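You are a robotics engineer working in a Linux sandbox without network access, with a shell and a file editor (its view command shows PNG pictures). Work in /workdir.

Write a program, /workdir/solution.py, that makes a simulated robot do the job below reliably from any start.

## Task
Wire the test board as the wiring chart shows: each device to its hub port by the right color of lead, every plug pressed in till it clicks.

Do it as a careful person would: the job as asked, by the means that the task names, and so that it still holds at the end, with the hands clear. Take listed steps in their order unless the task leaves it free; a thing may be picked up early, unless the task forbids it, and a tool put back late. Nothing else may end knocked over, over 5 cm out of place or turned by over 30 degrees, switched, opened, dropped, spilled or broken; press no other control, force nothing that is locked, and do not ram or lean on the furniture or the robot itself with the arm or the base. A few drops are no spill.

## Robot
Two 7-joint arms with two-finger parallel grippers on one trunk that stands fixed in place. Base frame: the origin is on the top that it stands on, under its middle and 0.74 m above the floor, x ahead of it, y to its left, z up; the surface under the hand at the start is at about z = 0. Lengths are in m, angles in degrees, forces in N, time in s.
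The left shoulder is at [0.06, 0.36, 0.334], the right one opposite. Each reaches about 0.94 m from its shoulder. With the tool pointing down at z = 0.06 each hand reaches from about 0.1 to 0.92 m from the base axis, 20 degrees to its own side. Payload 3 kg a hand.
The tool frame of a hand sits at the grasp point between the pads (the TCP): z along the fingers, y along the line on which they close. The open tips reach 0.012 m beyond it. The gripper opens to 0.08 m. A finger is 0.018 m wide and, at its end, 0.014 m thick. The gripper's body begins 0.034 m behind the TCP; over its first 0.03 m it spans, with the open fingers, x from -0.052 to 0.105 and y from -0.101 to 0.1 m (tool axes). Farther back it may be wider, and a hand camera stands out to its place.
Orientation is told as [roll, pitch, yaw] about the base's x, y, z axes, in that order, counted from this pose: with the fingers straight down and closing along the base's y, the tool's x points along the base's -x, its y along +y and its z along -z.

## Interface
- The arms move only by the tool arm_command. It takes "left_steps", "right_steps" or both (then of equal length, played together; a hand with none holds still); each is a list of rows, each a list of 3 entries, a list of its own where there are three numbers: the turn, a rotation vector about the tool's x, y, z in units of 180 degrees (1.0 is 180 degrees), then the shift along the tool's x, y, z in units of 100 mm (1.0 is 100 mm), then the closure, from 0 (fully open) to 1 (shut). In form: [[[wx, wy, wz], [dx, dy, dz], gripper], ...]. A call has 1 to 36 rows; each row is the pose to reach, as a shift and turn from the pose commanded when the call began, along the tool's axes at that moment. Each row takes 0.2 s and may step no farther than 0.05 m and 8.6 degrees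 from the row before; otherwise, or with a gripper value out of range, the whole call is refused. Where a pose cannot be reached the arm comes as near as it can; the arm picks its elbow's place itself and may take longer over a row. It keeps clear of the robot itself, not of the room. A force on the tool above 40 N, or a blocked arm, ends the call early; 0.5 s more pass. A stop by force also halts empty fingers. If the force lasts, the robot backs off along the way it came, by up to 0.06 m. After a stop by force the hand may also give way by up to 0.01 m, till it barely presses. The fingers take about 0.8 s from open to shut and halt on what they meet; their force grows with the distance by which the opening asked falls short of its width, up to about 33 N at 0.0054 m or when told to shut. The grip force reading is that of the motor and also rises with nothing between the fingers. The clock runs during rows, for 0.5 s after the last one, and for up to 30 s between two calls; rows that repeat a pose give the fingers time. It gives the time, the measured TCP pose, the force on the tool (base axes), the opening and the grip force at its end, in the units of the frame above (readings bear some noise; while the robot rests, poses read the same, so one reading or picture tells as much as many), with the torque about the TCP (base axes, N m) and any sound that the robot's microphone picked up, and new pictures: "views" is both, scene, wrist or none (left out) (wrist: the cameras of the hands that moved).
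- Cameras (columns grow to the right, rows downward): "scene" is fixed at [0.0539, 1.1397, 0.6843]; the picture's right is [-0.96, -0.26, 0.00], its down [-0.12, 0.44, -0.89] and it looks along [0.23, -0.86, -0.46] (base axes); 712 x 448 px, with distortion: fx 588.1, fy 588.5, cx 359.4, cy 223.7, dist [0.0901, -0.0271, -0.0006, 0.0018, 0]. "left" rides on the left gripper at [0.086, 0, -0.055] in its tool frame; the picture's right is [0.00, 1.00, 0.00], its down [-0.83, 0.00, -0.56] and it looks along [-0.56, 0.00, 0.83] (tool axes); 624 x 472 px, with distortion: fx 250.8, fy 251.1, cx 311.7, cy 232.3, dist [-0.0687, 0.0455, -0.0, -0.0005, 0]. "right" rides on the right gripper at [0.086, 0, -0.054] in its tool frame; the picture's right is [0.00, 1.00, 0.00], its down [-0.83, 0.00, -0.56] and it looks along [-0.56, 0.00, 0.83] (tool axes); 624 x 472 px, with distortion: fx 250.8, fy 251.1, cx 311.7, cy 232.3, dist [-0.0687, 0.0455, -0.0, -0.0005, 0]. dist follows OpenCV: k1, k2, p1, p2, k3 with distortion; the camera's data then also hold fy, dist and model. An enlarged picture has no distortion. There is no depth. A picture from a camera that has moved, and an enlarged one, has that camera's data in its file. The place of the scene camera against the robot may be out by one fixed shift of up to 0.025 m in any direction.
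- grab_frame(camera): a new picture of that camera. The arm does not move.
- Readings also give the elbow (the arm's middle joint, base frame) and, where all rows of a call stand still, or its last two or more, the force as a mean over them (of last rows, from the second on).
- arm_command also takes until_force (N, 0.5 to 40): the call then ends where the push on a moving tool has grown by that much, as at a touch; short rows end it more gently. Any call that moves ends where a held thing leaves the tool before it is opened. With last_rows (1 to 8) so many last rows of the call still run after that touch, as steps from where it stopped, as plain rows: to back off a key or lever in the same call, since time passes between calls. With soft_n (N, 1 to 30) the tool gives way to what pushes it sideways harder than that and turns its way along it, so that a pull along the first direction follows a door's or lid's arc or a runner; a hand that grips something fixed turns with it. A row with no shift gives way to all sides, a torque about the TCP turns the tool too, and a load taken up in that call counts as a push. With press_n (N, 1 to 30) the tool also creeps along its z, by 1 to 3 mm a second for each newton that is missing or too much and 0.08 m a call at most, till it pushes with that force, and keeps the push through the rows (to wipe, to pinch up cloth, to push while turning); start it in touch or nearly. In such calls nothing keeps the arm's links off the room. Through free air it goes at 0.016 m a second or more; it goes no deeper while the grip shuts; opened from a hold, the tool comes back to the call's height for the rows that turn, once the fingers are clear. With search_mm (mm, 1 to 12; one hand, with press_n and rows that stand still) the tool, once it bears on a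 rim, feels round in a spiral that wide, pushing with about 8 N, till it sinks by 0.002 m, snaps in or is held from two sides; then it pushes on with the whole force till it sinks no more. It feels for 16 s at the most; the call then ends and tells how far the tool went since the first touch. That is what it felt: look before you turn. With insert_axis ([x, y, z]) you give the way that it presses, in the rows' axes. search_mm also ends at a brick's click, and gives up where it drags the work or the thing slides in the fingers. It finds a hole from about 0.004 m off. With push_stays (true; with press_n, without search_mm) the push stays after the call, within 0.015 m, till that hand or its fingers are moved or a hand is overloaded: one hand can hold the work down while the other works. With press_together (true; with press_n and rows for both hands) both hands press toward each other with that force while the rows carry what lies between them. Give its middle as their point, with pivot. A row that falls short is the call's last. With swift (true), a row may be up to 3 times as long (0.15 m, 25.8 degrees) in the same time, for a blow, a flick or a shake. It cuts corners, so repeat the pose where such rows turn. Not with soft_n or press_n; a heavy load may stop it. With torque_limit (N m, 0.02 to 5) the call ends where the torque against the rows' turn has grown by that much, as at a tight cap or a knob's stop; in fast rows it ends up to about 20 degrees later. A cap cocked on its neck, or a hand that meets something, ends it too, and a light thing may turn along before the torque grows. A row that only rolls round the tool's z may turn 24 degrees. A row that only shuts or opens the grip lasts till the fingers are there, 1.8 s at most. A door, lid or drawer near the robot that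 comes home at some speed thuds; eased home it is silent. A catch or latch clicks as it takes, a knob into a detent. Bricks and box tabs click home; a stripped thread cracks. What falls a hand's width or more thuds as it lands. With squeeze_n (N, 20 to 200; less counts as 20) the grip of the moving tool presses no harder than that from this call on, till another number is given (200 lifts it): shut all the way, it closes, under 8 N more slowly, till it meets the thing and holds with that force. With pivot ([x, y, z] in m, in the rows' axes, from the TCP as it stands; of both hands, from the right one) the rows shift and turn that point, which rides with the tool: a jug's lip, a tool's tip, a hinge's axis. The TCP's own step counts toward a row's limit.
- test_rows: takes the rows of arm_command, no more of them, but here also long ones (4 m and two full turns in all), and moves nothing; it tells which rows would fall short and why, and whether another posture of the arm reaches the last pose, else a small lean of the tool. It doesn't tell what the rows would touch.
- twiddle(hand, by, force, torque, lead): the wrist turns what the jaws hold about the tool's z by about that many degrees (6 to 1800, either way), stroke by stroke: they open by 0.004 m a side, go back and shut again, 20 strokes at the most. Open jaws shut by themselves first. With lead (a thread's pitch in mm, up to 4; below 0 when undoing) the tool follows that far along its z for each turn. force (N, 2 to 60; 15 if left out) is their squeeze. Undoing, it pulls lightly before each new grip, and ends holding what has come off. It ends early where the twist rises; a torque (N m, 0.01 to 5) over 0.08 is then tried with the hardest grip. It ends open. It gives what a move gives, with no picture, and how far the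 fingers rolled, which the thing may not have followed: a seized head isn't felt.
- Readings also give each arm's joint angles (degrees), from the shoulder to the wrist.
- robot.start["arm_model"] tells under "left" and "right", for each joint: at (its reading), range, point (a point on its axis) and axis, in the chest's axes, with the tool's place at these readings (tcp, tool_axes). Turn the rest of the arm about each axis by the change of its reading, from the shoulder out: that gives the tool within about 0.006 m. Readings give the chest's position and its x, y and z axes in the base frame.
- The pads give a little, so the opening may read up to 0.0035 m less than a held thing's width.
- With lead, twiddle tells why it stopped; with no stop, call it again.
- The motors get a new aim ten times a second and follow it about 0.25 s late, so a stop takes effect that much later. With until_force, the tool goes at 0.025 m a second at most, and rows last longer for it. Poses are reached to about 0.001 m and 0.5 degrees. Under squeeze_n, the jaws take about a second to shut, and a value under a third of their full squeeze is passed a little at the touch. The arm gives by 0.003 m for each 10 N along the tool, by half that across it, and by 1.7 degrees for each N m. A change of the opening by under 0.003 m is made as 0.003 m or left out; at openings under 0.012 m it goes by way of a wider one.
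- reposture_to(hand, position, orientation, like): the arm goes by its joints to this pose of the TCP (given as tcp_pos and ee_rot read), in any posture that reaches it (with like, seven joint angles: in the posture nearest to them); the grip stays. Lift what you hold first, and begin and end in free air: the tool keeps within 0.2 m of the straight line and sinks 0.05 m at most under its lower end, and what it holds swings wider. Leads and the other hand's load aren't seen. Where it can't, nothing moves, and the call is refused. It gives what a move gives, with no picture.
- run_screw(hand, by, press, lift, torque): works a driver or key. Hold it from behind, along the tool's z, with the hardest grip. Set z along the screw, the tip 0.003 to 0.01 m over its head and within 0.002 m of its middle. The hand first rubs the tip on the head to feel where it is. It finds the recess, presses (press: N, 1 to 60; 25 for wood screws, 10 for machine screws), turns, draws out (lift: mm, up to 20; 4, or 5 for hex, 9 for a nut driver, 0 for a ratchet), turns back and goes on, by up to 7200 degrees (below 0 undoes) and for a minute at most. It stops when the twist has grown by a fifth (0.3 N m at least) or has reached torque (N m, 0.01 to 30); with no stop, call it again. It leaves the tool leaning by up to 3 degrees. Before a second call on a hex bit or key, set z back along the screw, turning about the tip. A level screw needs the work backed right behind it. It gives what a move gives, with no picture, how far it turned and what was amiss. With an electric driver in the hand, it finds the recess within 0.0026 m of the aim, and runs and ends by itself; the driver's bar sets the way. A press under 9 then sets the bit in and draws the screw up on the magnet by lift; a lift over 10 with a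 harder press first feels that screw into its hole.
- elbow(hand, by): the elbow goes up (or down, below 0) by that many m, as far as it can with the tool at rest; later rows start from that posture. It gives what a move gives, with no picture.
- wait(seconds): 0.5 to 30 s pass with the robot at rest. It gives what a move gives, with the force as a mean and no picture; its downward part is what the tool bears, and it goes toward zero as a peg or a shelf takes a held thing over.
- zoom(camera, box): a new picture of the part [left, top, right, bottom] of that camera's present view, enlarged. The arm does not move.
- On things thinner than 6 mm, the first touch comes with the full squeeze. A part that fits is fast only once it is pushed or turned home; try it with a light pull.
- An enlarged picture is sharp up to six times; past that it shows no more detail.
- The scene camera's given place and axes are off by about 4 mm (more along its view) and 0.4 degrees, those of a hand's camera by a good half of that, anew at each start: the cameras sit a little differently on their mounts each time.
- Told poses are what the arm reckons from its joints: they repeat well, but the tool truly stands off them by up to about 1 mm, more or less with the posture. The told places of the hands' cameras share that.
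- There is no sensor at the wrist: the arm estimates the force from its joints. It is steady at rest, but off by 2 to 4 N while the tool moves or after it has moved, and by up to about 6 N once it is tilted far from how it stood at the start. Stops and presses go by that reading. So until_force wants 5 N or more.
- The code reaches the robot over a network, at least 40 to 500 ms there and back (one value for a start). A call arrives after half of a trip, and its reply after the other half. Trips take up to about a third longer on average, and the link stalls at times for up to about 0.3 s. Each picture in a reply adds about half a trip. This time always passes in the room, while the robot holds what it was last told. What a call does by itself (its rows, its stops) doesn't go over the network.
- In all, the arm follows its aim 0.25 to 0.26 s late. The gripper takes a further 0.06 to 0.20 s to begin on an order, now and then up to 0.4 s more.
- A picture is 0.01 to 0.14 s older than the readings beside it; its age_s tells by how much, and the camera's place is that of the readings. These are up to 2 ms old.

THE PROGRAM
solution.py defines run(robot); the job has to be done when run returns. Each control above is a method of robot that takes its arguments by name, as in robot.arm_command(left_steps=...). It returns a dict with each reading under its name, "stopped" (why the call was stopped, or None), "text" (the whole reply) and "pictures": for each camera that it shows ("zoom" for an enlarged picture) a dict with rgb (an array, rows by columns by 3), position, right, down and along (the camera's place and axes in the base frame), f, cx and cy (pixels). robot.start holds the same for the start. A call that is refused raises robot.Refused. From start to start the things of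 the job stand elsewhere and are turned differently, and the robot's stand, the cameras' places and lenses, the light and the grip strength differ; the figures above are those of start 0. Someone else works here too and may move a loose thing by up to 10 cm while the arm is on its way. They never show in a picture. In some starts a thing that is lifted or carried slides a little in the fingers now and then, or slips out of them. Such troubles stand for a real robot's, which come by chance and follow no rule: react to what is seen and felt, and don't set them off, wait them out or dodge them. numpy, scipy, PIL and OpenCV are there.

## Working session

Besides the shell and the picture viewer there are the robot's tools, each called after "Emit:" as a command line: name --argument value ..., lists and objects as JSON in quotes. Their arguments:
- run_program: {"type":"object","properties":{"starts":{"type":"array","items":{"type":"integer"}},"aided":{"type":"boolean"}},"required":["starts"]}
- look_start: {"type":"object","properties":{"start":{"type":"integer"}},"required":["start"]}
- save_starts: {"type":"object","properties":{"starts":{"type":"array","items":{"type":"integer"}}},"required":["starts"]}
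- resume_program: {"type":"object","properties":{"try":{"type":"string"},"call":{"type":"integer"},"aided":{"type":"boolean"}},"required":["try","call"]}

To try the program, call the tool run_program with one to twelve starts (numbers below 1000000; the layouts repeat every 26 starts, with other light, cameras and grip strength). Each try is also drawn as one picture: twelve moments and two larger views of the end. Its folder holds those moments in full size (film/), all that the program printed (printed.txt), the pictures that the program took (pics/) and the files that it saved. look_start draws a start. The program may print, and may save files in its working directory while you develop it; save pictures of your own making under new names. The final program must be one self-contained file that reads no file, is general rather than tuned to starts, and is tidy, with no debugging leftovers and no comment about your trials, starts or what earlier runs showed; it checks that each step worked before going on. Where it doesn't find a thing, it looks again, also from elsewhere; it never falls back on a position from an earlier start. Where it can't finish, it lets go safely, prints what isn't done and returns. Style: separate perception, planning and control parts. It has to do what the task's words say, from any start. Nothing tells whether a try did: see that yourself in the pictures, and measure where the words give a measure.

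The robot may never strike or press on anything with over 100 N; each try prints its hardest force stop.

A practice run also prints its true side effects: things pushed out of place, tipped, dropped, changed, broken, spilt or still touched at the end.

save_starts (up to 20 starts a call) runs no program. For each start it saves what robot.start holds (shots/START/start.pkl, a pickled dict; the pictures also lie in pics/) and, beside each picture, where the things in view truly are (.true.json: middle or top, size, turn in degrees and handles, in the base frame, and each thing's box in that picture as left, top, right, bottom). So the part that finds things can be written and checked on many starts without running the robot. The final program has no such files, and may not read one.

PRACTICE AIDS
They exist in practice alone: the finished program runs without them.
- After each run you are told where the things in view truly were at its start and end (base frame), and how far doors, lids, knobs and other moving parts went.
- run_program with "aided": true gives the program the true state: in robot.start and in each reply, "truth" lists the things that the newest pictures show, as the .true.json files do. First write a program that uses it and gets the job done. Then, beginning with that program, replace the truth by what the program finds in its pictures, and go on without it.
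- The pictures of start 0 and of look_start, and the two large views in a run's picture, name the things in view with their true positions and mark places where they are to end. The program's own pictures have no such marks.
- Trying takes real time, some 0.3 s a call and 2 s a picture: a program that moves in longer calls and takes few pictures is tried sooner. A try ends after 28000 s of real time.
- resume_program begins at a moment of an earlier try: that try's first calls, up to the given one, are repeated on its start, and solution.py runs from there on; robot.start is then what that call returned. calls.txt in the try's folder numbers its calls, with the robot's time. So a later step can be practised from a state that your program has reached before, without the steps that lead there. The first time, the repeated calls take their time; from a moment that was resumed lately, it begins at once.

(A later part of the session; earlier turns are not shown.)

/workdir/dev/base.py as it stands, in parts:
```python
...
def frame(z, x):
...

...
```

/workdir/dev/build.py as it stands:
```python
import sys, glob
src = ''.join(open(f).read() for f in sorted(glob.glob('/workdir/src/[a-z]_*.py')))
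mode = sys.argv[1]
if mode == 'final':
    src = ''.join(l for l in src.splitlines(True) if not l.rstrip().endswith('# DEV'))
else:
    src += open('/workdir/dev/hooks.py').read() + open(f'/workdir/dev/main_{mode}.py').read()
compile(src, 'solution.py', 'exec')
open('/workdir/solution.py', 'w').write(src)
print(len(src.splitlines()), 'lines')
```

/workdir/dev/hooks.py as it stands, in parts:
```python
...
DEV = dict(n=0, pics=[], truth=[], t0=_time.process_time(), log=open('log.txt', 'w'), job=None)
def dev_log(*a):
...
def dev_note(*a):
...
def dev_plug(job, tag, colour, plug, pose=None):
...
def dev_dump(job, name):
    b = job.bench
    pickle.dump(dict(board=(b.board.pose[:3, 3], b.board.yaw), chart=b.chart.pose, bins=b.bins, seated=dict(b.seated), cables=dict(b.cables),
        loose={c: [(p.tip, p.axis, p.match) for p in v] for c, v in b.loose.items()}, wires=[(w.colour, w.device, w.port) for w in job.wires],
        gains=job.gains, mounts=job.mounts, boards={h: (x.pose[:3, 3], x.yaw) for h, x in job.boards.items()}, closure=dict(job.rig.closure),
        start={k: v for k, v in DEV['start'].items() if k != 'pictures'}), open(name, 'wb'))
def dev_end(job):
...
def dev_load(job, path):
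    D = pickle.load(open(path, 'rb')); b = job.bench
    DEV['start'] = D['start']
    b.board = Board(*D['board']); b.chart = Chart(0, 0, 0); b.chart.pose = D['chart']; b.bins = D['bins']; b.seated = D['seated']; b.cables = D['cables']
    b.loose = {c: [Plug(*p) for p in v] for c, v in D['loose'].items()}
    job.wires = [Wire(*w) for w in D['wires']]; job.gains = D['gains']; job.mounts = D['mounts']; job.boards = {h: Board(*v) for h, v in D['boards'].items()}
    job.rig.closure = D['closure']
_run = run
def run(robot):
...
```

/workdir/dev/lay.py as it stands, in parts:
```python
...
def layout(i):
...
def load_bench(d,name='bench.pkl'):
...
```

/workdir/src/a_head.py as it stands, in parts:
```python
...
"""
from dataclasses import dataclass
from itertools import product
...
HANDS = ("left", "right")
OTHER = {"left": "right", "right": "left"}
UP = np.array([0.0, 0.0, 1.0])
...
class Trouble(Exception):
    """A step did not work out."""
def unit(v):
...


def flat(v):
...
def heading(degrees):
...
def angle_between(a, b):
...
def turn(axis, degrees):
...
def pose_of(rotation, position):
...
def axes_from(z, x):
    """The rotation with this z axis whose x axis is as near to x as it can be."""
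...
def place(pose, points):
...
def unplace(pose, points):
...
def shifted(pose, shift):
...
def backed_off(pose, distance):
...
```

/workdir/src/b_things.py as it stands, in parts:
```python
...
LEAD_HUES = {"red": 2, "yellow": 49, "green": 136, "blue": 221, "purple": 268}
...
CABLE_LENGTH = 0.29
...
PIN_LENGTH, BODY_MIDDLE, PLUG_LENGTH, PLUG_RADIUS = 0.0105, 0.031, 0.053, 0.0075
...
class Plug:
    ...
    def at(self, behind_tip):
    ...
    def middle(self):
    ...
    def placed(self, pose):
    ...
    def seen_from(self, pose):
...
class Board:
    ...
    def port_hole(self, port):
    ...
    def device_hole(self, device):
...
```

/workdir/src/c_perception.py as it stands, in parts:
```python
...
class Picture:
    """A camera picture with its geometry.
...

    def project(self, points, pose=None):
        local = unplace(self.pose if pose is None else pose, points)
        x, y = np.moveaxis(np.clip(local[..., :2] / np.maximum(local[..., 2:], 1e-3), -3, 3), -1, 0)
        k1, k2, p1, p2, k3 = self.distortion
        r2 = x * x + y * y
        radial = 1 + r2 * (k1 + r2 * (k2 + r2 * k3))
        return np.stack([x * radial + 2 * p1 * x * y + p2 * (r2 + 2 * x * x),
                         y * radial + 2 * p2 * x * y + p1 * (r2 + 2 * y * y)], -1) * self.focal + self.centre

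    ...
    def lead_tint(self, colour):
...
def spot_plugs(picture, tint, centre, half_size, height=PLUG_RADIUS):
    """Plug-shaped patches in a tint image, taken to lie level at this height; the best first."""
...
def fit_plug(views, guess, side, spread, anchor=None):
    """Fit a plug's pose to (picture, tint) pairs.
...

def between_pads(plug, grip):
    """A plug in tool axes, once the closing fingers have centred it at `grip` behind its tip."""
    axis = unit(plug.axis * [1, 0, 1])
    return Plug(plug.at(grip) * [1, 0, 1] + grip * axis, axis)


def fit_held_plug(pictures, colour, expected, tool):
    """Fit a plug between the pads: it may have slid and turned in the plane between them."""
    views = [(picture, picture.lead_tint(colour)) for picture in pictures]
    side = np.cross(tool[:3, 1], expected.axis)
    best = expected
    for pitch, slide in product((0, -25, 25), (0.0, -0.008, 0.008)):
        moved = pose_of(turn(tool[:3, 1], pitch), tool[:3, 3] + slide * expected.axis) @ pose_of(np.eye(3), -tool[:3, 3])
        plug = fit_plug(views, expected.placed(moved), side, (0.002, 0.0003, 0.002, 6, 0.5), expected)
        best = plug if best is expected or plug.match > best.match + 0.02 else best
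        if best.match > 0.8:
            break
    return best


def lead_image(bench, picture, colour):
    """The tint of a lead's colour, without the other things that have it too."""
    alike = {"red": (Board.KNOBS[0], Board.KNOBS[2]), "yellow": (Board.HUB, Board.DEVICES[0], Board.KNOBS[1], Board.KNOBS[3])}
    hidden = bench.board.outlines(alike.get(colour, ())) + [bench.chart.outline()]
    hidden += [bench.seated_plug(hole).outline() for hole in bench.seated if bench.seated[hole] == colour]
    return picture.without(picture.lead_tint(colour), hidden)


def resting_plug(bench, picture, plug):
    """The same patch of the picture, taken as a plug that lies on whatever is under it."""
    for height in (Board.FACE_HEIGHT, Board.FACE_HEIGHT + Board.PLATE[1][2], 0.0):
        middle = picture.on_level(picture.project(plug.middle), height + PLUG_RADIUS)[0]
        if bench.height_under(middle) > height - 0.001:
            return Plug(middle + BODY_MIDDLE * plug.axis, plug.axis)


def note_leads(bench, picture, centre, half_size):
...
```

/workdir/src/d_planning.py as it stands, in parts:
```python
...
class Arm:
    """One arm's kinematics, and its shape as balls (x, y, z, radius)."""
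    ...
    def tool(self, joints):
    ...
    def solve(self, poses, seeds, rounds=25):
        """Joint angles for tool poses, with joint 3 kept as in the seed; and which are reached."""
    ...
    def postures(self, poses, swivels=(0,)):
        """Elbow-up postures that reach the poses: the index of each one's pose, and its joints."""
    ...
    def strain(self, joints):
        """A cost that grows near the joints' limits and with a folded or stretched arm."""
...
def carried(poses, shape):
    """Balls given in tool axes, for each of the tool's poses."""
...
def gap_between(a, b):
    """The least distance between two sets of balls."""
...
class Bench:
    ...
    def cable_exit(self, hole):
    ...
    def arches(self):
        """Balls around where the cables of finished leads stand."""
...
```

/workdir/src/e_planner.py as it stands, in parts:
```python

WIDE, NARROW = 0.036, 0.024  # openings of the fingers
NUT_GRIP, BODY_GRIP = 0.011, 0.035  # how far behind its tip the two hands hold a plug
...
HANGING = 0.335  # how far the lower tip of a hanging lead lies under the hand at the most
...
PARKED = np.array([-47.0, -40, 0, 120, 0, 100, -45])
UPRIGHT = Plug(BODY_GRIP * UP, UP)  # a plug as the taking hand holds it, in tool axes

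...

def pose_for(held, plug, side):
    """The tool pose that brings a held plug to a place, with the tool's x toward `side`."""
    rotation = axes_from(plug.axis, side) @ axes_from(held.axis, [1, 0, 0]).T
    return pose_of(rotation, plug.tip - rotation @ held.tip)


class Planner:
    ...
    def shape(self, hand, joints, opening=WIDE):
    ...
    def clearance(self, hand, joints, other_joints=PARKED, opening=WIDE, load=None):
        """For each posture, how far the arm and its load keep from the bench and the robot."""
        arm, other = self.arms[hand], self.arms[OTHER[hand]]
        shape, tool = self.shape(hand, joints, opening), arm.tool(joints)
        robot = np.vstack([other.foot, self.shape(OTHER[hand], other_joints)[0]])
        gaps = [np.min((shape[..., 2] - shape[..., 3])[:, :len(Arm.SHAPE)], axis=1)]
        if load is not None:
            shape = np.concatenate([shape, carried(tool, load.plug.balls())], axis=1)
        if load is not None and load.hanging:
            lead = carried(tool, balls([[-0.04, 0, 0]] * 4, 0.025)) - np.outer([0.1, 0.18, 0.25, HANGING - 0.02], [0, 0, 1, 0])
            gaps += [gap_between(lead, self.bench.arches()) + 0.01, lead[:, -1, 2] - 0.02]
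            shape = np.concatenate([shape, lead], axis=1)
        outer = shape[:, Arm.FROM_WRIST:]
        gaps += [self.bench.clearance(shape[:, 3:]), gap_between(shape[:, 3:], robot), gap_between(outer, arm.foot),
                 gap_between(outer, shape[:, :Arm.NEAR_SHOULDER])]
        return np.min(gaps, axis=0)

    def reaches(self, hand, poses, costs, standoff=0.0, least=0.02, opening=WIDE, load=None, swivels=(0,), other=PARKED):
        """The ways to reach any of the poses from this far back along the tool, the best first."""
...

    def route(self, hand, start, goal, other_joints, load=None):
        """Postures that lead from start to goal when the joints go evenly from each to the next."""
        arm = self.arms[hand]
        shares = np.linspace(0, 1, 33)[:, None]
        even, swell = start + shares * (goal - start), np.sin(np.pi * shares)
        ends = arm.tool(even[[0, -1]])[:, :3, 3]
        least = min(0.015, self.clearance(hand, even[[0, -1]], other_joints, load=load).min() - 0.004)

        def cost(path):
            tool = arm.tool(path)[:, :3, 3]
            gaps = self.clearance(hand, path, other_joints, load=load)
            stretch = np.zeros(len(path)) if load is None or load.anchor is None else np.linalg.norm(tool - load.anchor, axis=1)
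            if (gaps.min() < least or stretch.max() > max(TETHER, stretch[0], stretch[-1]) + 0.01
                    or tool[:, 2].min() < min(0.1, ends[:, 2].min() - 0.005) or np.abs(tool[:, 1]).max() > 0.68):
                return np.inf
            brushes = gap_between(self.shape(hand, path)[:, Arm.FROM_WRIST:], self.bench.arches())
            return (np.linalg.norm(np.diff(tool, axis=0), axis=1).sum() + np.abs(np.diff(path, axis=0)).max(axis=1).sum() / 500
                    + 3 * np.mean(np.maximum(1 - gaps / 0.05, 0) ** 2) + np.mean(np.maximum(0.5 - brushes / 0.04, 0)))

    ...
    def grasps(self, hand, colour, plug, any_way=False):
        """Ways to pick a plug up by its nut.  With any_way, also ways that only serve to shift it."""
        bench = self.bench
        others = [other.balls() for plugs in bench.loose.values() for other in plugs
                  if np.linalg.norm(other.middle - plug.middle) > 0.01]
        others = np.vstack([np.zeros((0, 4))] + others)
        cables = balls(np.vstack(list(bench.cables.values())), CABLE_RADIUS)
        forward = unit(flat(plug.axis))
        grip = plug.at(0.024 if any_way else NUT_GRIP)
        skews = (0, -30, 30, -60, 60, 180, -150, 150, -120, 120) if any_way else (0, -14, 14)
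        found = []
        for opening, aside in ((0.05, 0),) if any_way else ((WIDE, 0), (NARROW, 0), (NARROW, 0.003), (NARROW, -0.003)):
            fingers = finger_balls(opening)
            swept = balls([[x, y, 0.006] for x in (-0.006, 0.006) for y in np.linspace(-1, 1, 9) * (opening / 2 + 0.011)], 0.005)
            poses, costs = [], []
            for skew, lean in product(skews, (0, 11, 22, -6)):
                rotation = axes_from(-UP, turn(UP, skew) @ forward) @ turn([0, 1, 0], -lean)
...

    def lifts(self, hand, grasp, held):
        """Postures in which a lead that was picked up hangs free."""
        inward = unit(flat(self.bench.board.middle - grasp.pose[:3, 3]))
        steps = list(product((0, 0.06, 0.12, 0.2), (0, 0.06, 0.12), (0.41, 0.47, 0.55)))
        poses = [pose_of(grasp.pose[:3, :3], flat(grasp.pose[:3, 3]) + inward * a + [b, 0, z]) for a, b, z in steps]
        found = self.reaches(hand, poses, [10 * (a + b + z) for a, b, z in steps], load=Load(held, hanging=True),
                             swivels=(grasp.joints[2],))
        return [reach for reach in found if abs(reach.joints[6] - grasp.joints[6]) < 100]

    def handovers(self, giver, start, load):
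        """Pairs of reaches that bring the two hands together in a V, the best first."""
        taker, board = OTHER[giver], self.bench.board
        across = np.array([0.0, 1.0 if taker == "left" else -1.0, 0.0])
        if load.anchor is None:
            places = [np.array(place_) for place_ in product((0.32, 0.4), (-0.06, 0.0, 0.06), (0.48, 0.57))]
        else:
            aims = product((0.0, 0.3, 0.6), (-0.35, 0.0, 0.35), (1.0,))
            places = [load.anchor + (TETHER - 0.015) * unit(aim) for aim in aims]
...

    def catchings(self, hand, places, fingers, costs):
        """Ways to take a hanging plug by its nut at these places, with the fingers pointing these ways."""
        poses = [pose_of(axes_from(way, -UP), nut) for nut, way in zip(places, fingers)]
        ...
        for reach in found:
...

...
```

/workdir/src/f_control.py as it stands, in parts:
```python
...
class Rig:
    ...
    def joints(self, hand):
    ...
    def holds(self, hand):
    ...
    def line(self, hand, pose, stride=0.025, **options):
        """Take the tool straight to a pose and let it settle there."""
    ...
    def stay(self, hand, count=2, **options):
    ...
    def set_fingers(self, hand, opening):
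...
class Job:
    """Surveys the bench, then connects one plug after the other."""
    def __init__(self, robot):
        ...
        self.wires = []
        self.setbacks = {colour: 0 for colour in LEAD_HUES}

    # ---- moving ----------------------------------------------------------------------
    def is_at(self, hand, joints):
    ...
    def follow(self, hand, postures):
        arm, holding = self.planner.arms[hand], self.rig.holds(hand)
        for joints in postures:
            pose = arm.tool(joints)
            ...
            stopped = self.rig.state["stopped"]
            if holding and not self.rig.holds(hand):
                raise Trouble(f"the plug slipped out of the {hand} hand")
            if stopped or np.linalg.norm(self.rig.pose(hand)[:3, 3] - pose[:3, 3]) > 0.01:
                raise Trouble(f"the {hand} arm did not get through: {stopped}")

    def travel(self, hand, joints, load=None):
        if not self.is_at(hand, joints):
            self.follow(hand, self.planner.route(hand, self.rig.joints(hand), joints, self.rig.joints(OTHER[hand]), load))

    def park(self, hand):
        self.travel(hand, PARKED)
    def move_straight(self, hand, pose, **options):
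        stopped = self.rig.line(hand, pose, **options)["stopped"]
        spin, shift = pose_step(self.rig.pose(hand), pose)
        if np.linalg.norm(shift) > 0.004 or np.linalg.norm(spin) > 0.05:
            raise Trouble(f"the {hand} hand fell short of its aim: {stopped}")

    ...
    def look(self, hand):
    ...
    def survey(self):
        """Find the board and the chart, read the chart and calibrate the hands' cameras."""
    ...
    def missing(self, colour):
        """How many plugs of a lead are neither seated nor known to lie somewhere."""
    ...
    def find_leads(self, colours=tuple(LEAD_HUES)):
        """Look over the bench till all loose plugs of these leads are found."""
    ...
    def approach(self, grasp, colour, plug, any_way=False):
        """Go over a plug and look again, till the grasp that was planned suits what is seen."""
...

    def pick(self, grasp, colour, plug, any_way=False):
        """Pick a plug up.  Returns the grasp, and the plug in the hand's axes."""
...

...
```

```bash
cd /workdir && python3 - <<'EOF'
s=open('/workdir/src/e_planner.py').read()

# ---- head: constants, Reach, Load ------------------------------------------------------
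i=s.index('WIDE, NARROW'); j=s.index('def pose_for(')
s=s[:i]+'''OPEN, WIDE, NARROW = 0.06, 0.036, 0.024  # openings of the fingers
NUT_GRIP, BODY_GRIP = 0.011, 0.035  # how far behind its tip the two hands hold a plug
PICK_STANDOFF, TAKE_STANDOFF, CATCH_STANDOFF, HOLE_STANDOFF = 0.12, 0.07, 0.08, 0.06
TETHER = 0.22  # how far a hand may take a plug from the cable exit of its mate
PARKED = np.array([-47.0, -40, 0, 120, 0, 100, -45])
UPRIGHT = Plug(BODY_GRIP * UP, UP)  # a plug as the taking hand holds it, in tool axes


@dataclass
class Reach:
    """A way for an arm to reach a pose; it goes the last stretch straight, from `ready`."""
    hand: str
    pose: np.ndarray
    joints: np.ndarray
    ready: np.ndarray
    cost: float
    opening: float = WIDE


@dataclass
class Escort:
    """A way to bring a plug down while the other hand minds its mate, which it caught hanging."""
    cost: float
    catching: Reach
    path: np.ndarray  # postures, from the one for the catch on
    end: Reach


@dataclass
class Load:
    """What a hand carries: a plug in tool axes, with the rest of its lead hanging or tied."""
    plug: Plug
    hanging: bool = False
    anchor: np.ndarray = None

    @property
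    def tail_side(self):
        """Toward which side of the tool's x the cable leaves the hand."""
        return 1 if self.plug.axis[0] < -0.3 else -1

    def hanging_nut(self, poses):
        """Where the nut of the other plug hangs, for one tool pose or for several."""
        rotation, position = poses[..., :3, :3], poses[..., :3, 3]
        bend = angle_between(rotation @ self.plug.axis, UP)[..., None] / 180
        drop = CABLE_LENGTH + PLUG_LENGTH - NUT_GRIP - 0.043 * bend ** 1.5
        return position + rotation @ self.plug.at(PLUG_LENGTH) + 0.04 * bend * self.tail_side * flat(rotation[..., 0]) - drop * UP

    def balls(self, poses):
        """Balls around the rest of the lead, for each of the tool's poses."""
        ends = self.hanging_nut(poses) if self.hanging else np.tile(self.anchor, (len(poses), 1))
        rears = poses[:, :3, 3] + poses[:, :3, :3] @ self.plug.at(PLUG_LENGTH)
        centres = rears[:, None] + np.array([0.35, 0.55, 0.77, 1.0])[:, None] * (ends - rears)[:, None]
        return np.concatenate([centres, np.full((*centres.shape[:2], 1), 0.025)], axis=-1)


def is_held_by_nut(held):
    """Whether a plug lies across the fingers with its body free for the other hand."""
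    return -30 < np.degrees(np.arctan2(held.axis[2], held.axis[0])) < 17 and 0.004 < held.tip @ held.axis < 0.0165


def is_held_upright(held):
    """Whether a plug points along the fingers and stands out far enough to be pressed in."""
    return angle_between(held.axis, UP) < 22 and 0.026 < held.tip @ held.axis < 0.046


def taking_pose(plug, giver_pose):
    """Where a hand must be to take a plug over from behind, with its camera toward the giver."""
    fingers = giver_pose[:3, 2]
    along = unit(plug.axis - max(plug.axis @ fingers - 0.05, 0) * fingers)
    grip = max(BODY_GRIP, (plug.tip - giver_pose[:3, 3]) @ plug.axis + 0.0225)
    return pose_of(axes_from(along, -fingers), plug.at(grip))


'''+s[j:]

s=s.replace('''            lead = carried(tool, balls([[-0.04, 0, 0]] * 4, 0.025)) - np.outer([0.1, 0.18, 0.25, HANGING - 0.02], [0, 0, 1, 0])
            gaps += [gap_between(lead, self.bench.arches()) + 0.01, lead[:, -1, 2] - 0.02]
''','''            lead = load.balls(tool)
            gaps += [gap_between(lead, self.bench.arches()) + 0.01, lead[:, -1, 2] - 0.03]
''')
s=s.replace('''    def route(self, hand, start, goal, other_joints, load=None):
        """Postures that lead from start to goal when the joints go evenly from each to the next."""
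        arm = self.arms[hand]
''','''    def route(self, hand, start, goal, other_joints, load=None, other_load=None):
        """Postures that lead from start to goal when the joints go evenly from each to the next."""
        arm, cables = self.arms[hand], self.bench.arches()
        if other_load is not None:
            cables = np.vstack([cables, other_load.balls(self.arms[OTHER[hand]].tool(other_joints[None]))[0]])
''')
s=s.replace("brushes = gap_between(self.shape(hand, path)[:, Arm.FROM_WRIST:], self.bench.arches())","brushes = gap_between(self.shape(hand, path)[:, Arm.NEAR_SHOULDER:], cables)")

i=s.index('    def catchings(')
s=s[:i]+'''    def catchings(self, hand, beside):
        """Ways to take a hanging plug by its nut, a little above and to one side of a point."""
        outward = -90 if hand == "right" else 90
        options = list(product(outward + np.arange(-90, 91, 15), (-40, -20, 0, 20, 40), (0.13, 0.155)))
        poses = [pose_of(axes_from(-heading(yaw + skew), -UP), beside + 0.13 * heading(yaw) + rise * UP) for yaw, skew, rise in options]
        costs = [(skew / 40) ** 2 + 20 * (rise - 0.13) for _, skew, rise in options]
        found = self.reaches(hand, poses, costs, CATCH_STANDOFF, 0.012, OPEN, swivels=(0, -30, 30))
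        for reach in found:
            brush = gap_between(self.shape(hand, [reach.joints, reach.ready]), self.bench.arches()).min()
            reach.cost += max(-brush / 0.015, 0)
        return sorted(found, key=lambda reach: reach.cost)

    def escort(self, ends, held):
        """The best way to one of these reaches, all for the same spot, with a lead that hangs."""
        if not ends:
            return None
        hand, spot, load = ends[0].hand, ends[0].pose[:3, 3], Load(held)
        arm, best = self.arms[hand], None
        pairs = [(catching.cost + end.cost + (off / 30) ** 2, catching, end)
                 for catching, end in product(self.catchings(OTHER[hand], spot)[:60], ends)
                 if (off := angle_between(flat(catching.pose[:3, 3] - spot), load.tail_side * end.pose[:3, 0])) < 50]
        for cost, catching, end in sorted(pairs, key=lambda pair: pair[0])[:60]:
            if best is not None and cost > best.cost:
                break
            last = backed_off(end.pose, HOLE_STANDOFF)
            lift = catching.pose[:3, 3] - load.hanging_nut(last)
            poses = np.array([shifted(last, lift * [aside, aside, up]) for aside, up in ((1, 1), (0.3, 0.8), (0, 0.55), (0, 0.3))])
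            path, reached = arm.solve(poses, np.tile(end.ready, (len(poses), 1)))
            path = np.vstack([path, end.ready])
            if not reached.all() or np.abs(np.diff(path, axis=0)).max() > 50:
                continue
            shapes = self.shape(hand, np.vstack([path, end.joints]))
            room = min(*(gap_between(shapes, other).min() for other in self.shape(OTHER[hand], [catching.joints, catching.ready])),
                       self.clearance(hand, path, catching.joints).min() + 0.01)
            cost += arm.strain(path).max() / 2 + 2 * max(1 - room / 0.05, 0)
            if room > 0.025 and (best is None or cost < best.cost):
                best = Escort(cost, catching, path, end)
        return best

    def swap(self, hand, held):
        """An escort that ends in free air, so that the lead can be left to the other hand."""
        escorts = []
        for y in (-0.06, 0.0, 0.06):
            poses = [pose_of(axes_from(-UP, heading(yaw)), [0.3, y, 0.28]) for yaw in range(0, 360, 15)]
            escorts.append(self.escort(self.reaches(hand, poses, 0.0, HOLE_STANDOFF), held))
        return min(filter(None, escorts), key=lambda escort: escort.cost, default=None)

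    def wiring(self, hand, holes, seated_hole=None, held=UPRIGHT):
        """What it costs a hand to fill a lead's open holes, the one to begin with, and its escort or insertion."""
        options = [(np.inf, None, None)]
        if seated_hole is not None:
            insertions = self.insertions(hand, holes[0], self.bench.cable_exit(seated_hole), held)
            options += [(insertion.cost, holes[0], insertion) for insertion in insertions]
        else:
            for first, second in (holes, holes[::-1]):
                later = self.insertions(hand, second, self.bench.cable_exit(first))
                escort = self.escort(self.insertions(hand, first, None, held), held) if later else None
                options += [(escort.cost + later[0].cost, first, escort)] if escort else []
        return min(options, key=lambda option: option[0])

    def layings(self, hand, load):
        """Ways to lay a held plug down where either hand can pick it up again, the best first."""
        bench = self.bench
        others = np.vstack([balls(points, 0) for points in bench.cables.values()]
                           + [plug.balls() for plugs in bench.loose.values() for plug in plugs])
        pitch = np.degrees(np.arctan2(load.plug.axis[2], abs(load.plug.axis[0]))) * -load.tail_side
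        poses, costs = [], []
        for x, y, yaw in product((0.13, 0.16, 0.33, 0.42), np.arange(-0.36, 0.37, 0.04), range(0, 360, 30)):
            pose = pose_of(axes_from(-UP, heading(yaw)) @ turn([0, 1, 0], np.clip(pitch, -15, 15)), [x, y, 0.0])
            pose = shifted(pose, max(0.018, 0.012 - load.plug.placed(pose).at(np.array([0, PLUG_LENGTH]))[:, 2].min()) * UP)
            tail = load.tail_side * heading(yaw)
            toward = tail if load.anchor is None else flat(load.anchor - pose[:3, 3])
            if load.anchor is None or (np.linalg.norm(toward) < TETHER and angle_between(tail, toward) < 70):
                plug = load.plug.placed(pose).balls()
                poses.append(pose)
                costs.append(4 * max(1 - gap_between(plug, others) / 0.06, 0) + 4 * max(1 - bench.clearance(plug) / 0.06, 0)
                             + 4 * max(1 - bench.clearance(balls(pose[:3, 3] - 0.09 * tail + 0.065 * UP, 0.02)) / 0.03, 0)
                             + 5 * abs(y) + (tail @ unit(flat(bench.board.middle - pose[:3, 3])) < 0.3) * 2)
        best = np.argsort(costs)[:80]
        return self.reaches(hand, np.array(poses)[best], np.array(costs)[best], 0.08, 0.004) if poses else []
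'''
open('/workdir/src/e_planner.py','w').write(s)

s=open('/workdir/src/c_perception.py').read()
s=s.replace('''    def project(self, points, pose=None):''','''    def seen_from(self, frame):
        """The same picture, with the camera's pose given in another frame."""
        picture = copy(self)
        picture.pose = np.linalg.inv(frame) @ self.pose
        return picture

    def project(self, points, pose=None):''')
s=s.replace('''



def between_pads''','''

def between_pads''')
s=s.replace('''        if best.match > 0.8:
            break
    return best
''','''        if best.match > 0.8:
            break
    if len(pictures) == 1:  # one picture tells little about the distance from the camera
        ray = unit(best.middle - pictures[0].position)
        best = Plug(best.tip - ray * ((best.middle - expected.middle) @ ray), best.axis, best.match)
    return best


def find_hanging_plug(picture, colour, nut, facing):
    """A plug that hangs with its nut near this point, seen by a hand whose fingers point along `facing`."""
    tint, wall = picture.lead_tint(colour), pose_of(axes_from(-facing, -UP), nut)
    fits = []
    for depth in (0.0, 0.025, -0.025):
        for spot in spot_plugs(picture.seen_from(wall), tint, np.zeros(3), 0.06, depth)[:2]:
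            if spot.axis[0] > 0.8:
                fits.append(fit_plug([(picture, tint)], spot.placed(wall), facing, (0.02, 0.02, 0.02, 3, 8),
                                     Plug(nut - NUT_GRIP * UP, -UP)))
        if any(plug.match > 0.75 for plug in fits):
            break
    return max((plug for plug in fits if plug.match > 0.6), key=lambda plug: plug.match, default=None)
''')
open('/workdir/src/c_perception.py','w').write(s)
s=open('/workdir/src/a_head.py').read()
s=s.replace('from dataclasses import dataclass','from copy import copy\nfrom dataclasses import dataclass')
open('/workdir/src/a_head.py','w').write(s)

s=open('/workdir/src/f_control.py').read()
s=s.replace('''        self.setbacks = {colour: 0 for colour in LEAD_HUES}
''','''        self.wire = None  # the one in hand
        self.held = {}  # hand -> plug in its axes, in the order in which they were gripped
        self.setbacks = {colour: 0 for colour in LEAD_HUES}

    # ---- what is known ---------------------------------------------------------------

    def holes(self, wire):
        return [self.bench.board.port_hole(wire.port), self.bench.board.device_hole(wire.device)]

    def open_holes(self, wire):
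        return [hole for hole in self.holes(wire) if hole not in self.bench.seated]

    def seated_hole(self, wire):
        return next((hole for hole in self.holes(wire) if hole in self.bench.seated), None)

    def load(self, hand):
        if hand not in self.held:
            return None
        other, hole = OTHER[hand], self.seated_hole(self.wire)
        if other in self.held:
            return Load(self.held[hand], anchor=place(self.rig.pose(other), self.held[other].at(PLUG_LENGTH)))
        return Load(self.held[hand], hole is None, None if hole is None else self.bench.cable_exit(hole))

    def check_grips(self):
        for hand in list(self.held):
            if not self.rig.holds(hand):
                del self.held[hand]
                raise Trouble(f"the {self.wire.colour} plug slipped out of the {hand} hand")
''')
s=s.replace('''        arm, holding = self.planner.arms[hand], self.rig.holds(hand)
''','''        arm = self.planner.arms[hand]
''')
s=s.replace('''            if holding and not self.rig.holds(hand):
                raise Trouble(f"the plug slipped out of the {hand} hand")
''','''            self.check_grips()
''')
s=s.replace('''        if not self.is_at(hand, joints):
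            self.follow(hand, self.planner.route(hand, self.rig.joints(hand), joints, self.rig.joints(OTHER[hand]), load))
''','''        if not self.is_at(hand, joints):
            self.follow(hand, self.planner.route(hand, self.rig.joints(hand), joints, self.rig.joints(OTHER[hand]),
                                                 load or self.load(hand), self.load(OTHER[hand])))
''')
s=s.replace('''        stopped = self.rig.line(hand, pose, **options)["stopped"]
''','''        stopped = self.rig.line(hand, pose, **options)["stopped"]
        self.check_grips()
''')
i=s.index('    def pick(self')
s=s[:i]+'''    def grip(self, hand, plug, behind_tip):
        """Shut the fingers on a plug, and note how it must lie between them."""
        self.rig.set_fingers(hand, 0.0)
        if not self.rig.holds(hand):
            raise Trouble(f"the {hand} hand missed the {self.wire.colour} plug")
        self.held[hand] = between_pads(plug.seen_from(self.rig.pose(hand)), behind_tip)

    def let_go(self, hand, opening, distance):
        self.held.pop(hand, None)
        self.rig.set_fingers(hand, opening)
        self.move_straight(hand, backed_off(self.rig.pose(hand), distance))

    def measure_held(self, hand, second_view=None):
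        """Look how the plug lies in a hand.  Returns how far its tip has moved there."""
        pictures = [self.look(hand)] + ([] if second_view is None else [second_view])
        self.check_grips()
        pose, before = self.rig.pose(hand), self.held[hand]
        plug = fit_held_plug(pictures, self.wire.colour, before.placed(pose), pose)
        dev_plug(self, "held " + hand, self.wire.colour, plug, pose)  # DEV
        if plug.match < 0.5:
            raise Trouble(f"the {self.wire.colour} plug cannot be made out in the {hand} hand")
        self.held[hand] = plug.seen_from(pose)
        return np.linalg.norm(self.held[hand].tip - before.tip)

    def pick(self, grasp, plug, any_way):
        """Pick a plug up from the bench."""
        hand, colour = grasp.hand, self.wire.colour
        self.park(OTHER[hand])
        grasp, plug = self.approach(grasp, colour, plug, any_way)
        self.rig.set_fingers(hand, grasp.opening)
        self.move_straight(hand, backed_off(grasp.pose, 0.02))
        self.move_straight(hand, grasp.pose, stride=0.005, until_force=9)
        self.bench.loose[colour], self.bench.cables[colour] = [], np.zeros((0, 3))
        self.grip(hand, plug, BODY_MIDDLE if any_way else NUT_GRIP)
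        self.move_straight(hand, backed_off(grasp.pose, 0.07))
        self.measure_held(hand)

    def lift(self, hand):
        """Raise a lead that has no end in a socket till it hangs free."""
        load, pose = self.load(hand), self.rig.pose(hand)
        if load.hanging and load.hanging_nut(pose)[2] < 0.07:
            lifts = self.planner.lifts(hand, self.rig.joints(hand), load)
            if not lifts:
                raise Trouble(f"there is no room to lift the {self.wire.colour} lead")
            self.travel(hand, lifts[0].joints, Load(load.plug))

    def hand_over(self, giver):
        """Pass a plug that is held by its nut to the other hand, which takes it from behind."""
        taker = OTHER[giver]
        self.rig.set_fingers(taker, WIDE)
        self.park(taker)
        self.lift(giver)
        pairs = self.planner.handovers(giver, self.rig.joints(giver), self.load(giver))
        if not pairs:
            raise Trouble(f"the hands cannot meet with the {self.wire.colour} plug")
        giving, taking = pairs[0]
        self.travel(giver, giving.joints)
        self.travel(taker, taking.ready)
        self.measure_held(giver, self.look(taker))
        plug = self.held[giver].placed(self.rig.pose(giver))
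        pose = taking_pose(plug, self.rig.pose(giver))
        if not is_held_by_nut(self.held[giver]) or angle_between(pose[:3, 2], taking.pose[:3, 2]) > 15:
            raise Trouble(f"the {self.wire.colour} plug has slid in the {giver} hand")
        self.move_straight(taker, backed_off(pose, 0.045))
        self.move_straight(taker, pose, stride=0.01, until_force=10)
        self.grip(taker, plug, BODY_GRIP)
        self.let_go(giver, WIDE, 0.08)
        self.measure_held(taker, self.look(giver))

    def catch(self, escort):
        """Hold the lead out, and take its hanging plug by the nut with the other hand."""
        hand, holder, colour = escort.catching.hand, escort.end.hand, self.wire.colour
        self.rig.set_fingers(hand, OPEN)
        self.park(hand)
        self.lift(holder)
        self.travel(holder, escort.path[0])
        self.travel(hand, escort.catching.ready)
        pose = escort.catching.pose
        for standoff in (CATCH_STANDOFF, 0.04, 0.0):
            self.move_straight(hand, backed_off(pose, standoff), stride=0.015)
            sightings = [find_hanging_plug(self.look(hand), colour, pose[:3, 3], pose[:3, 2]) for _ in range(2)]
            for plug in filter(None, sightings): dev_plug(self, "hanging", colour, plug, pose)  # DEV
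            if not any(sightings):
                raise Trouble(f"the hanging {colour} plug is not to be seen")
            pose = pose_of(pose[:3, :3], np.mean([plug.at(NUT_GRIP) for plug in filter(None, sightings)], axis=0) - 0.002 * pose[:3, 2])
        self.move_straight(hand, pose)
        self.grip(hand, Plug(pose[:3, 3] - NUT_GRIP * UP, -UP), NUT_GRIP)
        self.measure_held(hand)

    def swap(self, hand):
        """Leave a hanging lead to the other hand, which takes it by the nut of its lower plug."""
        escort = self.planner.swap(hand, self.held[hand])
        if escort is None:
            raise Trouble(f"the {self.wire.colour} lead cannot be passed on")
        self.catch(escort)
        self.follow(hand, [*escort.path[1:], escort.end.joints])
        self.held.pop(hand)
        self.rig.set_fingers(hand, OPEN)
        self.move_straight(hand, shifted(self.rig.pose(hand), 0.05 * (UP - unit(flat(escort.catching.pose[:3, 3] - escort.end.pose[:3, 3])))))

    def lay_down(self, hand):
        self.park(OTHER[hand])
        self.lift(hand)
        load = self.load(hand)
        layings = self.planner.layings(hand, load)
        if not layings:
            raise Trouble(f"there is no room to lay the {self.wire.colour} plug down")
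        self.travel(hand, layings[0].ready, Load(load.plug, anchor=load.anchor))
        self.move_straight(hand, layings[0].pose, stride=0.01, until_force=9)
        self.let_go(hand, WIDE, PICK_STANDOFF)

    def aim(self, hand, hole, side):
        """Bring the pin right over the hole.  Returns the tool's pose for the seated plug."""
        seat = Plug(self.boards[hand].holes[hole] - PIN_LENGTH * UP, -UP)
        for _ in range(3):
            self.move_straight(hand, shifted(pose_for(self.held[hand], seat, side), (PIN_LENGTH + 0.022) * UP))
            moved = self.measure_held(hand)
            if not is_held_upright(self.held[hand]):
                raise Trouble(f"the {self.wire.colour} plug has slid in the {hand} hand")
            if moved < 0.004:
                break
        return pose_for(self.held[hand], seat, side)

    def press_in(self, hand, seat):
        """Feel for the hole and press the plug home.  Tells whether it clicked."""
        def height():
            return self.rig.pose(hand)[2, 3] - seat[2, 3]

        def clicked():
            return any(sound in str(self.rig.state["heard"]) for sound in ("snap", "click"))

        self.move_straight(hand, shifted(seat, (PIN_LENGTH + 0.005) * UP))
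        self.rig.line(hand, shifted(seat, -0.002 * UP), stride=0.003, until_force=6)
        dev_note("touch", height())  # DEV
        if not clicked() and height() > 0.008:
            self.rig.stay(hand, 3, press_n=15, search_mm=5, insert_axis=(-seat[2, :3]).tolist())
            dev_note("searched", height(), self.rig.pose(hand)[:3, 3] - seat[:3, 3])  # DEV
        for depth in (0.006, 0.009):
            if clicked() or height() > 0.008:
                break
            self.rig.line(hand, shifted(self.rig.pose(hand), -(height() + depth) * UP), stride=0.003)
            dev_note("pressed", height(), self.rig.state[hand + "_force"], self.rig.state.get("heard"))  # DEV
        return clicked()

    def insert(self, insertion, hole):
        hand = insertion.hand
        for _ in range(3):
            if self.press_in(hand, self.aim(hand, hole, insertion.pose[:3, 0])):
                self.bench.seated[hole] = self.wire.colour
                self.let_go(hand, NARROW, 0.1)
                return
            self.move_straight(hand, shifted(self.rig.pose(hand), 0.025 * UP))
        raise Trouble(f"the {self.wire.colour} plug does not click in")

    def plug_in(self, hand, hole, plan):
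        """Put an upright plug into its hole, by an escort or by a plain insertion."""
        if isinstance(plan, Escort):
            self.catch(plan)
            self.follow(hand, plan.path[1:])
            self.insert(plan.end, hole)
        else:
            self.park(OTHER[hand])
            self.travel(hand, plan.ready)
            self.insert(plan, hole)

    # ---- the whole job ---------------------------------------------------------------

    def wiring(self, hand, wire, held=UPRIGHT):
        return self.planner.wiring(hand, self.open_holes(wire), self.seated_hole(wire), held)

    def fetch(self):
        """Pick up the plug that is cheapest to go on with; a lead that is begun comes first."""
        wires = [wire for wire in self.wires if self.open_holes(wire)]
        lost = [wire.colour for wire in wires if self.missing(wire.colour)]
        if lost:
            self.find_leads(lost)
        options = []
        for wire in wires:
            wiring = {hand: self.wiring(hand, wire)[0] for hand in HANDS}
            onward = {hand: min(wiring[OTHER[hand]], SWAP_COST + wiring[hand]) for hand in HANDS}
            extra = 5 * self.setbacks[wire.colour] - 20 * (self.seated_hole(wire) is not None)
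            for hand, plug, any_way in product(HANDS, self.bench.loose[wire.colour], (False, True)):
                for grasp in self.planner.grasps(hand, wire.colour, plug, any_way)[:1]:
                    cost = grasp.cost + extra + (SWAP_COST + onward[OTHER[hand]] if any_way else onward[hand])
                    options.append((cost, wire, grasp, plug, any_way))
        dev_note("fetch", ['%.1f %s %s %s %d' % (s[0], s[1].colour, s[2].hand, s[3].middle[:2].round(3), s[4]) for s in sorted(options, key=lambda s: s[0])[:4]])  # DEV
        if not options:
            raise Trouble("no plug can be picked up")
        _, self.wire, grasp, plug, any_way = min(options, key=lambda option: option[0])
        self.pick(grasp, plug, any_way)

    def advance(self):
        """Take the next step, going by what the hands hold."""
        dev_step(self)  # DEV
        if not self.held:
            return self.fetch()
        (hand, held), = self.held.items()
        if is_held_upright(held):
            _, hole, plan = self.wiring(hand, self.wire, held)
            if plan is not None:
                return self.plug_in(hand, hole, plan)
        elif is_held_by_nut(held):
            cost = self.wiring(OTHER[hand], self.wire)[0]
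            if cost < np.inf and cost <= SWAP_COST + self.wiring(hand, self.wire)[0]:
                return self.hand_over(hand)
        return self.swap(hand) if self.load(hand).hanging else self.lay_down(hand)

    def wire_up(self):
        while any(self.open_holes(wire) for wire in self.wires):
            self.advance()


def run(robot):
    job = Job(robot)
    try:
        dev_main(job)  # DEV
        job.survey()
        job.wire_up()
    except Trouble as trouble:
        print("Not done:", trouble)
    dev_end(job)  # DEV
'''
open('/workdir/src/f_control.py','w').write(s)

s=open('/workdir/src/e_planner.py').read()
i=s.index('    def lifts('); j=s.index('    def handovers(')
s=s[:i]+'''    def lifts(self, hand, joints, load):
        """Postures in which a lead that was picked up hangs free."""
        pose = self.arms[hand].tool(joints)
        inward = unit(flat(self.bench.board.middle - pose[:3, 3]))
        steps = list(product((0, 0.06, 0.12, 0.2), (0, 0.06, 0.12), (0.41, 0.47, 0.55)))
        poses = [pose_of(pose[:3, :3], flat(pose[:3, 3]) + inward * a + [b, 0, z]) for a, b, z in steps]
        found = self.reaches(hand, poses, [10 * (a + b + z) for a, b, z in steps], load=load, swivels=(joints[2],))
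        return [reach for reach in found if abs(reach.joints[6] - joints[6]) < 100]

'''+s[j:]
s=s.replace("UPRIGHT = Plug(","SWAP_COST = 7  # of passing a lead to the other hand first, in the units of Reach.cost\nUPRIGHT = Plug(")
s=s.replace("grip = plug.at(0.024 if any_way else NUT_GRIP)","grip = plug.at(BODY_MIDDLE if any_way else NUT_GRIP)")
open('/workdir/src/e_planner.py','w').write(s)

s=open('/workdir/dev/hooks.py').read()
s=s.replace("closure=dict(job.rig.closure),","closure=dict(job.rig.closure), held={h: (p.tip, p.axis) for h, p in job.held.items()}, wire=job.wire and job.wire.colour, setbacks=dict(job.setbacks),")
s=s.replace("    job.rig.closure = D['closure']\n","""    job.rig.closure = D['closure']; job.held = {h: Plug(*p) for h, p in D.get('held', {}).items()}
    job.wire = next((w for w in job.wires if w.colour == D.get('wire')), None); job.setbacks = D.get('setbacks', job.setbacks)
def dev_step(job):
    dev_dump(job, 'step%03d.pkl' % DEV['n'])
    dev_log('STEP call', DEV['n'], 't%.0f' % job.rig.state['time'], job.wire and job.wire.colour, {h: ((p.tip * 1000).round(1), p.axis.round(2)) for h, p in job.held.items()}, job.bench.seated)
""")
open('/workdir/dev/hooks.py','w').write(s)
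EOF
cat > dev/main_x.py <<'EOF'
def dev_main(job):
    dev_load(job, '/workdir/runs/012_start8/bench.pkl')
    for k in range(5):
        job.advance()
    raise Trouble('end')
EOF
python3 dev/build.py x; tail -2 runs/012_start8/calls.txt
```

```text
1746 lines
42 60.3 s wait
43 60.4 s grab_frame
```

Emit:
resume_program --try "012_start8" --call 43 --aided true

```text
start 8: the program ran to its end; ended at 107 s after 19 calls; force stops 0; side effects: tb blue lead b is still touched; picture: runs/021_start8/film.png
truly, at the start (base frame, m): red lead middle [0.362, 0.384, 0.004]; red plug middle [0.347, 0.285, 0.008], turned -175.0 degrees; red plug middle [0.397, 0.29, 0.008], turned 6.0 degrees; yellow lead middle [0.322, -0.376, 0.004]; yellow plug middle [0.262, -0.296, 0.008], turned 22.0 degrees; yellow plug middle [0.309, -0.277, 0.008], turned -158.0 degrees; blue lead middle [0.446, -0.399, 0.004]; blue plug middle [0.413, -0.304, 0.008], turned -176.0 degrees; blue plug middle [0.463, -0.3, 0.008], turned 5.0 degrees; green lead middle [0.264, 0.354, 0.004]; green plug middle [0.253, 0.255, 0.008], turned -172.0 degrees; green plug middle [0.303, 0.262, 0.008], turned 8.0 degrees; purple lead middle [0.432, 0.373, 0.004]; purple plug middle [0.451, 0.274, 0.008], turned 26.0 degrees; purple plug middle [0.496, 0.296, 0.008], turned -154.0 degrees; wiring chart middle [0.557, -0.017, 0.133], turned -92.0 degrees
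truly, at the end (base frame, m): yellow lead middle [0.322, -0.376, 0.004]; yellow plug middle [0.262, -0.296, 0.008], turned 22.0 degrees; yellow plug middle [0.309, -0.277, 0.008], turned -158.0 degrees; blue lead middle [0.458, -0.321, 0.278]; blue plug middle [0.466, -0.349, 0.11], turned -80.0 degrees; blue plug middle [0.433, -0.247, 0.404], turned -18.0 degrees; green lead middle [0.264, 0.354, 0.004]; green plug middle [0.253, 0.255, 0.008], turned -172.0 degrees; green plug middle [0.303, 0.262, 0.008], turned 8.0 degrees; purple plug middle [0.451, 0.274, 0.008], turned 26.0 degrees; purple plug middle [0.496, 0.296, 0.008], turned -154.0 degrees; wiring chart middle [0.557, -0.017, 0.133], turned -92.0 degrees
Not done: the hands cannot meet with the blue plug
calls 19 pics 3 cpu 24 seated 0
```

```bash
cd /workdir && d=$(ls -d runs/* | tail -1) && cut -c1-200 $d/log.txt
```

```text
STEP call 0 t60 None {} {}
    fetch ['0.6 blue left [ 0.462 -0.305] 0', '0.6 blue left [ 0.412 -0.308] 0', '1.6 green right [0.251 0.259] 0', '1.6 green right [0.301 0.266] 0']
1 t79 rep r [0.2823, -0.5582, 0.5562] [-42, -42, 0, 123, 1, 100, -40] F [1.8, -0.5, 1.5] gap 0.036   
2 t80 rep r [0.2729, -0.5879, 0.5703] [-45, -40, -1, 120, -1, 100, -44] F [2.7, -0.1, 0.8] gap 0.036   
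3 t82 rep l [0.425, -0.042, 0.3957] [41, 1, 6, 107, 2, 79, -1] F [1.0, 1.4, -2.6] gap 0.0357   
4 t85 rep l [0.4573, -0.2668, 0.1558] [56, 46, 2, 75, -1, 60, -24] F [-1.2, 1.0, -3.5] gap 0.0357   
5 t86 rep l [0.4603, -0.2851, 0.1333] [57, 52, 2, 69, -2, 59, -26] F [-2.1, 2.8, -2.7] gap 0.0357   
    pic 0 left call 7
8 t90 arm l [0.4604, -0.2852, 0.0591] [57, 59, 2, 68, -2, 54, -26] F [-0.5, 0.6, -2.5] gap 0.0357   
    pic 1 left call 10
    near blue m0.91 tip [ 459.4 -274.3    6.1] axis [-0.089  0.995 -0.043] err [-1.2 -0.7 -0.7] tilt 90/87.5
11 t93 arm l [0.4602, -0.285, 0.0339] [57, 62, 2, 66, -3, 52, -26] F [-0.4, 1.9, -1.4] gap 0.0357   
12 t95 arm l [0.4604, -0.2855, 0.0132] [56, 65, 2, 64, -2, 52, -26] F [-1.0, 1.3, -0.1] gap 0.0357 {'until_force': 9}  
13 t96 arm l [0.4604, -0.2856, 0.0133] [56, 64, 2, 64, -2, 52, -26] F [-1.1, 1.2, 0.1] gap 0.0139   
14 t98 arm l [0.4602, -0.2848, 0.0831] [56, 56, 3, 69, -3, 55, -25] F [-1.7, 1.1, -0.7] gap 0.0139   
    pic 2 left call 16
    held left blue m0.73 tip [10.8 -0.4  7.1] axis [ 0.998 -0.004  0.068] err [-0.7 -0.5  0.8] tilt 90/86.0
STEP call 16 t99 blue {'left': (array([10.8, -0.4,  7.1]), array([ 1.  , -0.  ,  0.07]))} {}
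17 t105 rep l [0.4492, -0.2647, 0.2608] [55, 38, 4, 73, -3, 68, -25] F [-2.1, 1.4, -0.5] gap 0.0136   
18 t106 rep l [0.4324, -0.236, 0.4016] [54, 28, 6, 68, -3, 83, -26] F [0.1, 0.7, -1.6] gap 0.0136   
19 t107 rep l [0.431, -0.2325, 0.4097] [54, 28, 6, 68, -3, 84, -26] F [-1.3, 0.4, -2.9] gap 0.0136   
```

```bash
cd /workdir && cat > /tmp/t5.py <<'EOF'
exec(open('/workdir/dev/lay.py').read())
b,D=load_bench('/workdir/runs/021_start8')
P=Planner(D['start'],b)
held=Plug(*D['held']['left'])
for giver in HANDS:
  for h in (held, Plug(np.array([0.011,0,0.005]),np.array([1.,0,0]))):
    pr=P.handovers(giver,np.array([54,28,6,68,-3,84,-26.]),Load(h,True))
    print(giver,len(pr),[(round(g.cost,1),round(t.cost,1),g.pose[:3,3],g.joints.round(),t.joints.round()) for g,t in pr[:1]])
print(P.arms['left'].low,P.arms['left'].high,P.arms['right'].low,P.arms['right'].high)
EOF
python3 /tmp/t5.py
```

```text
left 0 []
left 0 []
right 97 [(np.float64(0.9), np.float64(0.1), array([0.32, 0.06, 0.48]), array([ 58., -31.,   0., 143.,  10.,  28., -14.]), array([ 25., -36.,   0., 137.,  47.,  82.,  82.]))]
right 94 [(np.float64(0.9), np.float64(0.1), array([0.32, 0.06, 0.48]), array([ 58., -32.,   0., 146.,  13.,  22., -16.]), array([ 26., -36.,   0., 137.,  46.,  82.,  83.]))]
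[-164.  -99. -164.    6. -164.  -33. -209.] [164.  99. 164. 174. 164. 179. 119.] [-164.  -99. -164.    6. -164.  -33. -209.] [164.  99. 164. 174. 164. 179. 119.]
```

```bash
cd /workdir && cat >> /tmp/t5.py <<'EOF'
orig=P.reaches
def r(hand,poses,*a,**k):
    out=orig(hand,poses,*a,**k); idx,j=P.arms[hand].postures(np.array(poses)); print(hand,len(poses),len(idx),len(out), out[0].joints.round() if out else None); 
    if not out: print(j[:3].round(), P.clearance(hand,j).max())
    return out
P.reaches=r
for giver in HANDS: P.handovers(giver,np.zeros(7),Load(held,True))
EOF
python3 /tmp/t5.py | tail -7
```

```text
right 97 [(np.float64(0.9), np.float64(0.1), array([0.32, 0.06, 0.48]), array([ 58., -31.,   0., 143.,  10.,  28., -14.]), array([ 25., -36.,   0., 137.,  47.,  82.,  82.]))]
right 94 [(np.float64(0.9), np.float64(0.1), array([0.32, 0.06, 0.48]), array([ 58., -32.,   0., 146.,  13.,  22., -16.]), array([ 26., -36.,   0., 137.,  46.,  82.,  83.]))]
[-164.  -99. -164.    6. -164.  -33. -209.] [164.  99. 164. 174. 164. 179. 119.] [-164.  -99. -164.    6. -164.  -33. -209.] [164.  99. 164. 174. 164. 179. 119.]
left 324 324 324 [ 52. -37.   0. 141.   8.  49. -17.]
right 150 94 93 [ 31. -35.   0. 133.  33.  80.  91.]
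right 324 324 324 [ 52. -37.   0. 141.   8.  49. -16.]
left 150 97 95 [ 31. -35.   0. 133.  33.  80.  91.]
```

```bash
cd /workdir && cat > /tmp/t6.py <<'EOF'
exec(open('/workdir/dev/lay.py').read())
ims=[]
for i in range(26):
    s,_=layout(i); p=s['pictures']['scene']
    print(i,np.round(p['position'],2),end=' ')
def draw(i):
    s,_=layout(i); pic=Picture(s['pictures']['scene']); im=cv2.resize(s['pictures']['scene']['rgb'][:,:,::-1].copy(),None,fx=1.2,fy=1.2)
    for h in HANDS:
        a=Arm(h,s); B=a.balls(np.array(s[h+'_joint angles']))[0][8:18]
        for k,b in enumerate(B):
            c=pic.project(b[:3])*1.2; r=1.2*pic.focal[0]*b[3]/unplace(pic.pose,b[:3])[2]
            cv2.circle(im,tuple(int(v) for v in c),int(r),(0,0,255) if h=='left' else (0,200,0),1)
    return im
import sys
cv2.imwrite('/workdir/view/a.png',np.hstack([draw(int(a)) for a in sys.argv[1:]]))
EOF
python3 /tmp/t6.py 0 1
```

```text
0 [0.05 1.14 0.68] 1 [ 0.06 -0.84  0.44] 2 [ 0.06 -0.87  0.32] 3 [-0.03 -0.01  1.03] 4 [0.1  0.93 0.44] 5 [0.1  0.15 1.06] 6 [ 0.01 -0.86  0.36] 7 [-0.04 -0.05  1.03] 8 [-0.07 -0.04  1.05] 9 [0.19 0.88 0.41] 10 [ 0.03 -0.04  1.06] 11 [0.13 0.79 0.51] 12 [-0.06 -0.07  1.02] 13 [0.04 0.84 0.51] 14 [-0.01  0.83  0.41] 15 [-0.02 -0.    1.04] 16 [-0.37 -1.91  1.03] 17 [ 0.03 -0.04  1.07] 18 [ 0.05 -0.93  0.4 ] 19 [0.05 0.87 0.45] 20 [ 0.1  -0.82  0.38] 21 [ 0.01 -0.85  0.33] 22 [0.17 0.71 0.76] 23 [ 0.05 -0.96  0.44] 24 [ 0.01 -0.95  0.32] 25 [ 0.07 -0.93  0.55] 
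```

```bash
cd /workdir && python3 /tmp/t6.py 3 12 >/dev/null
```

```text
(no output)
```

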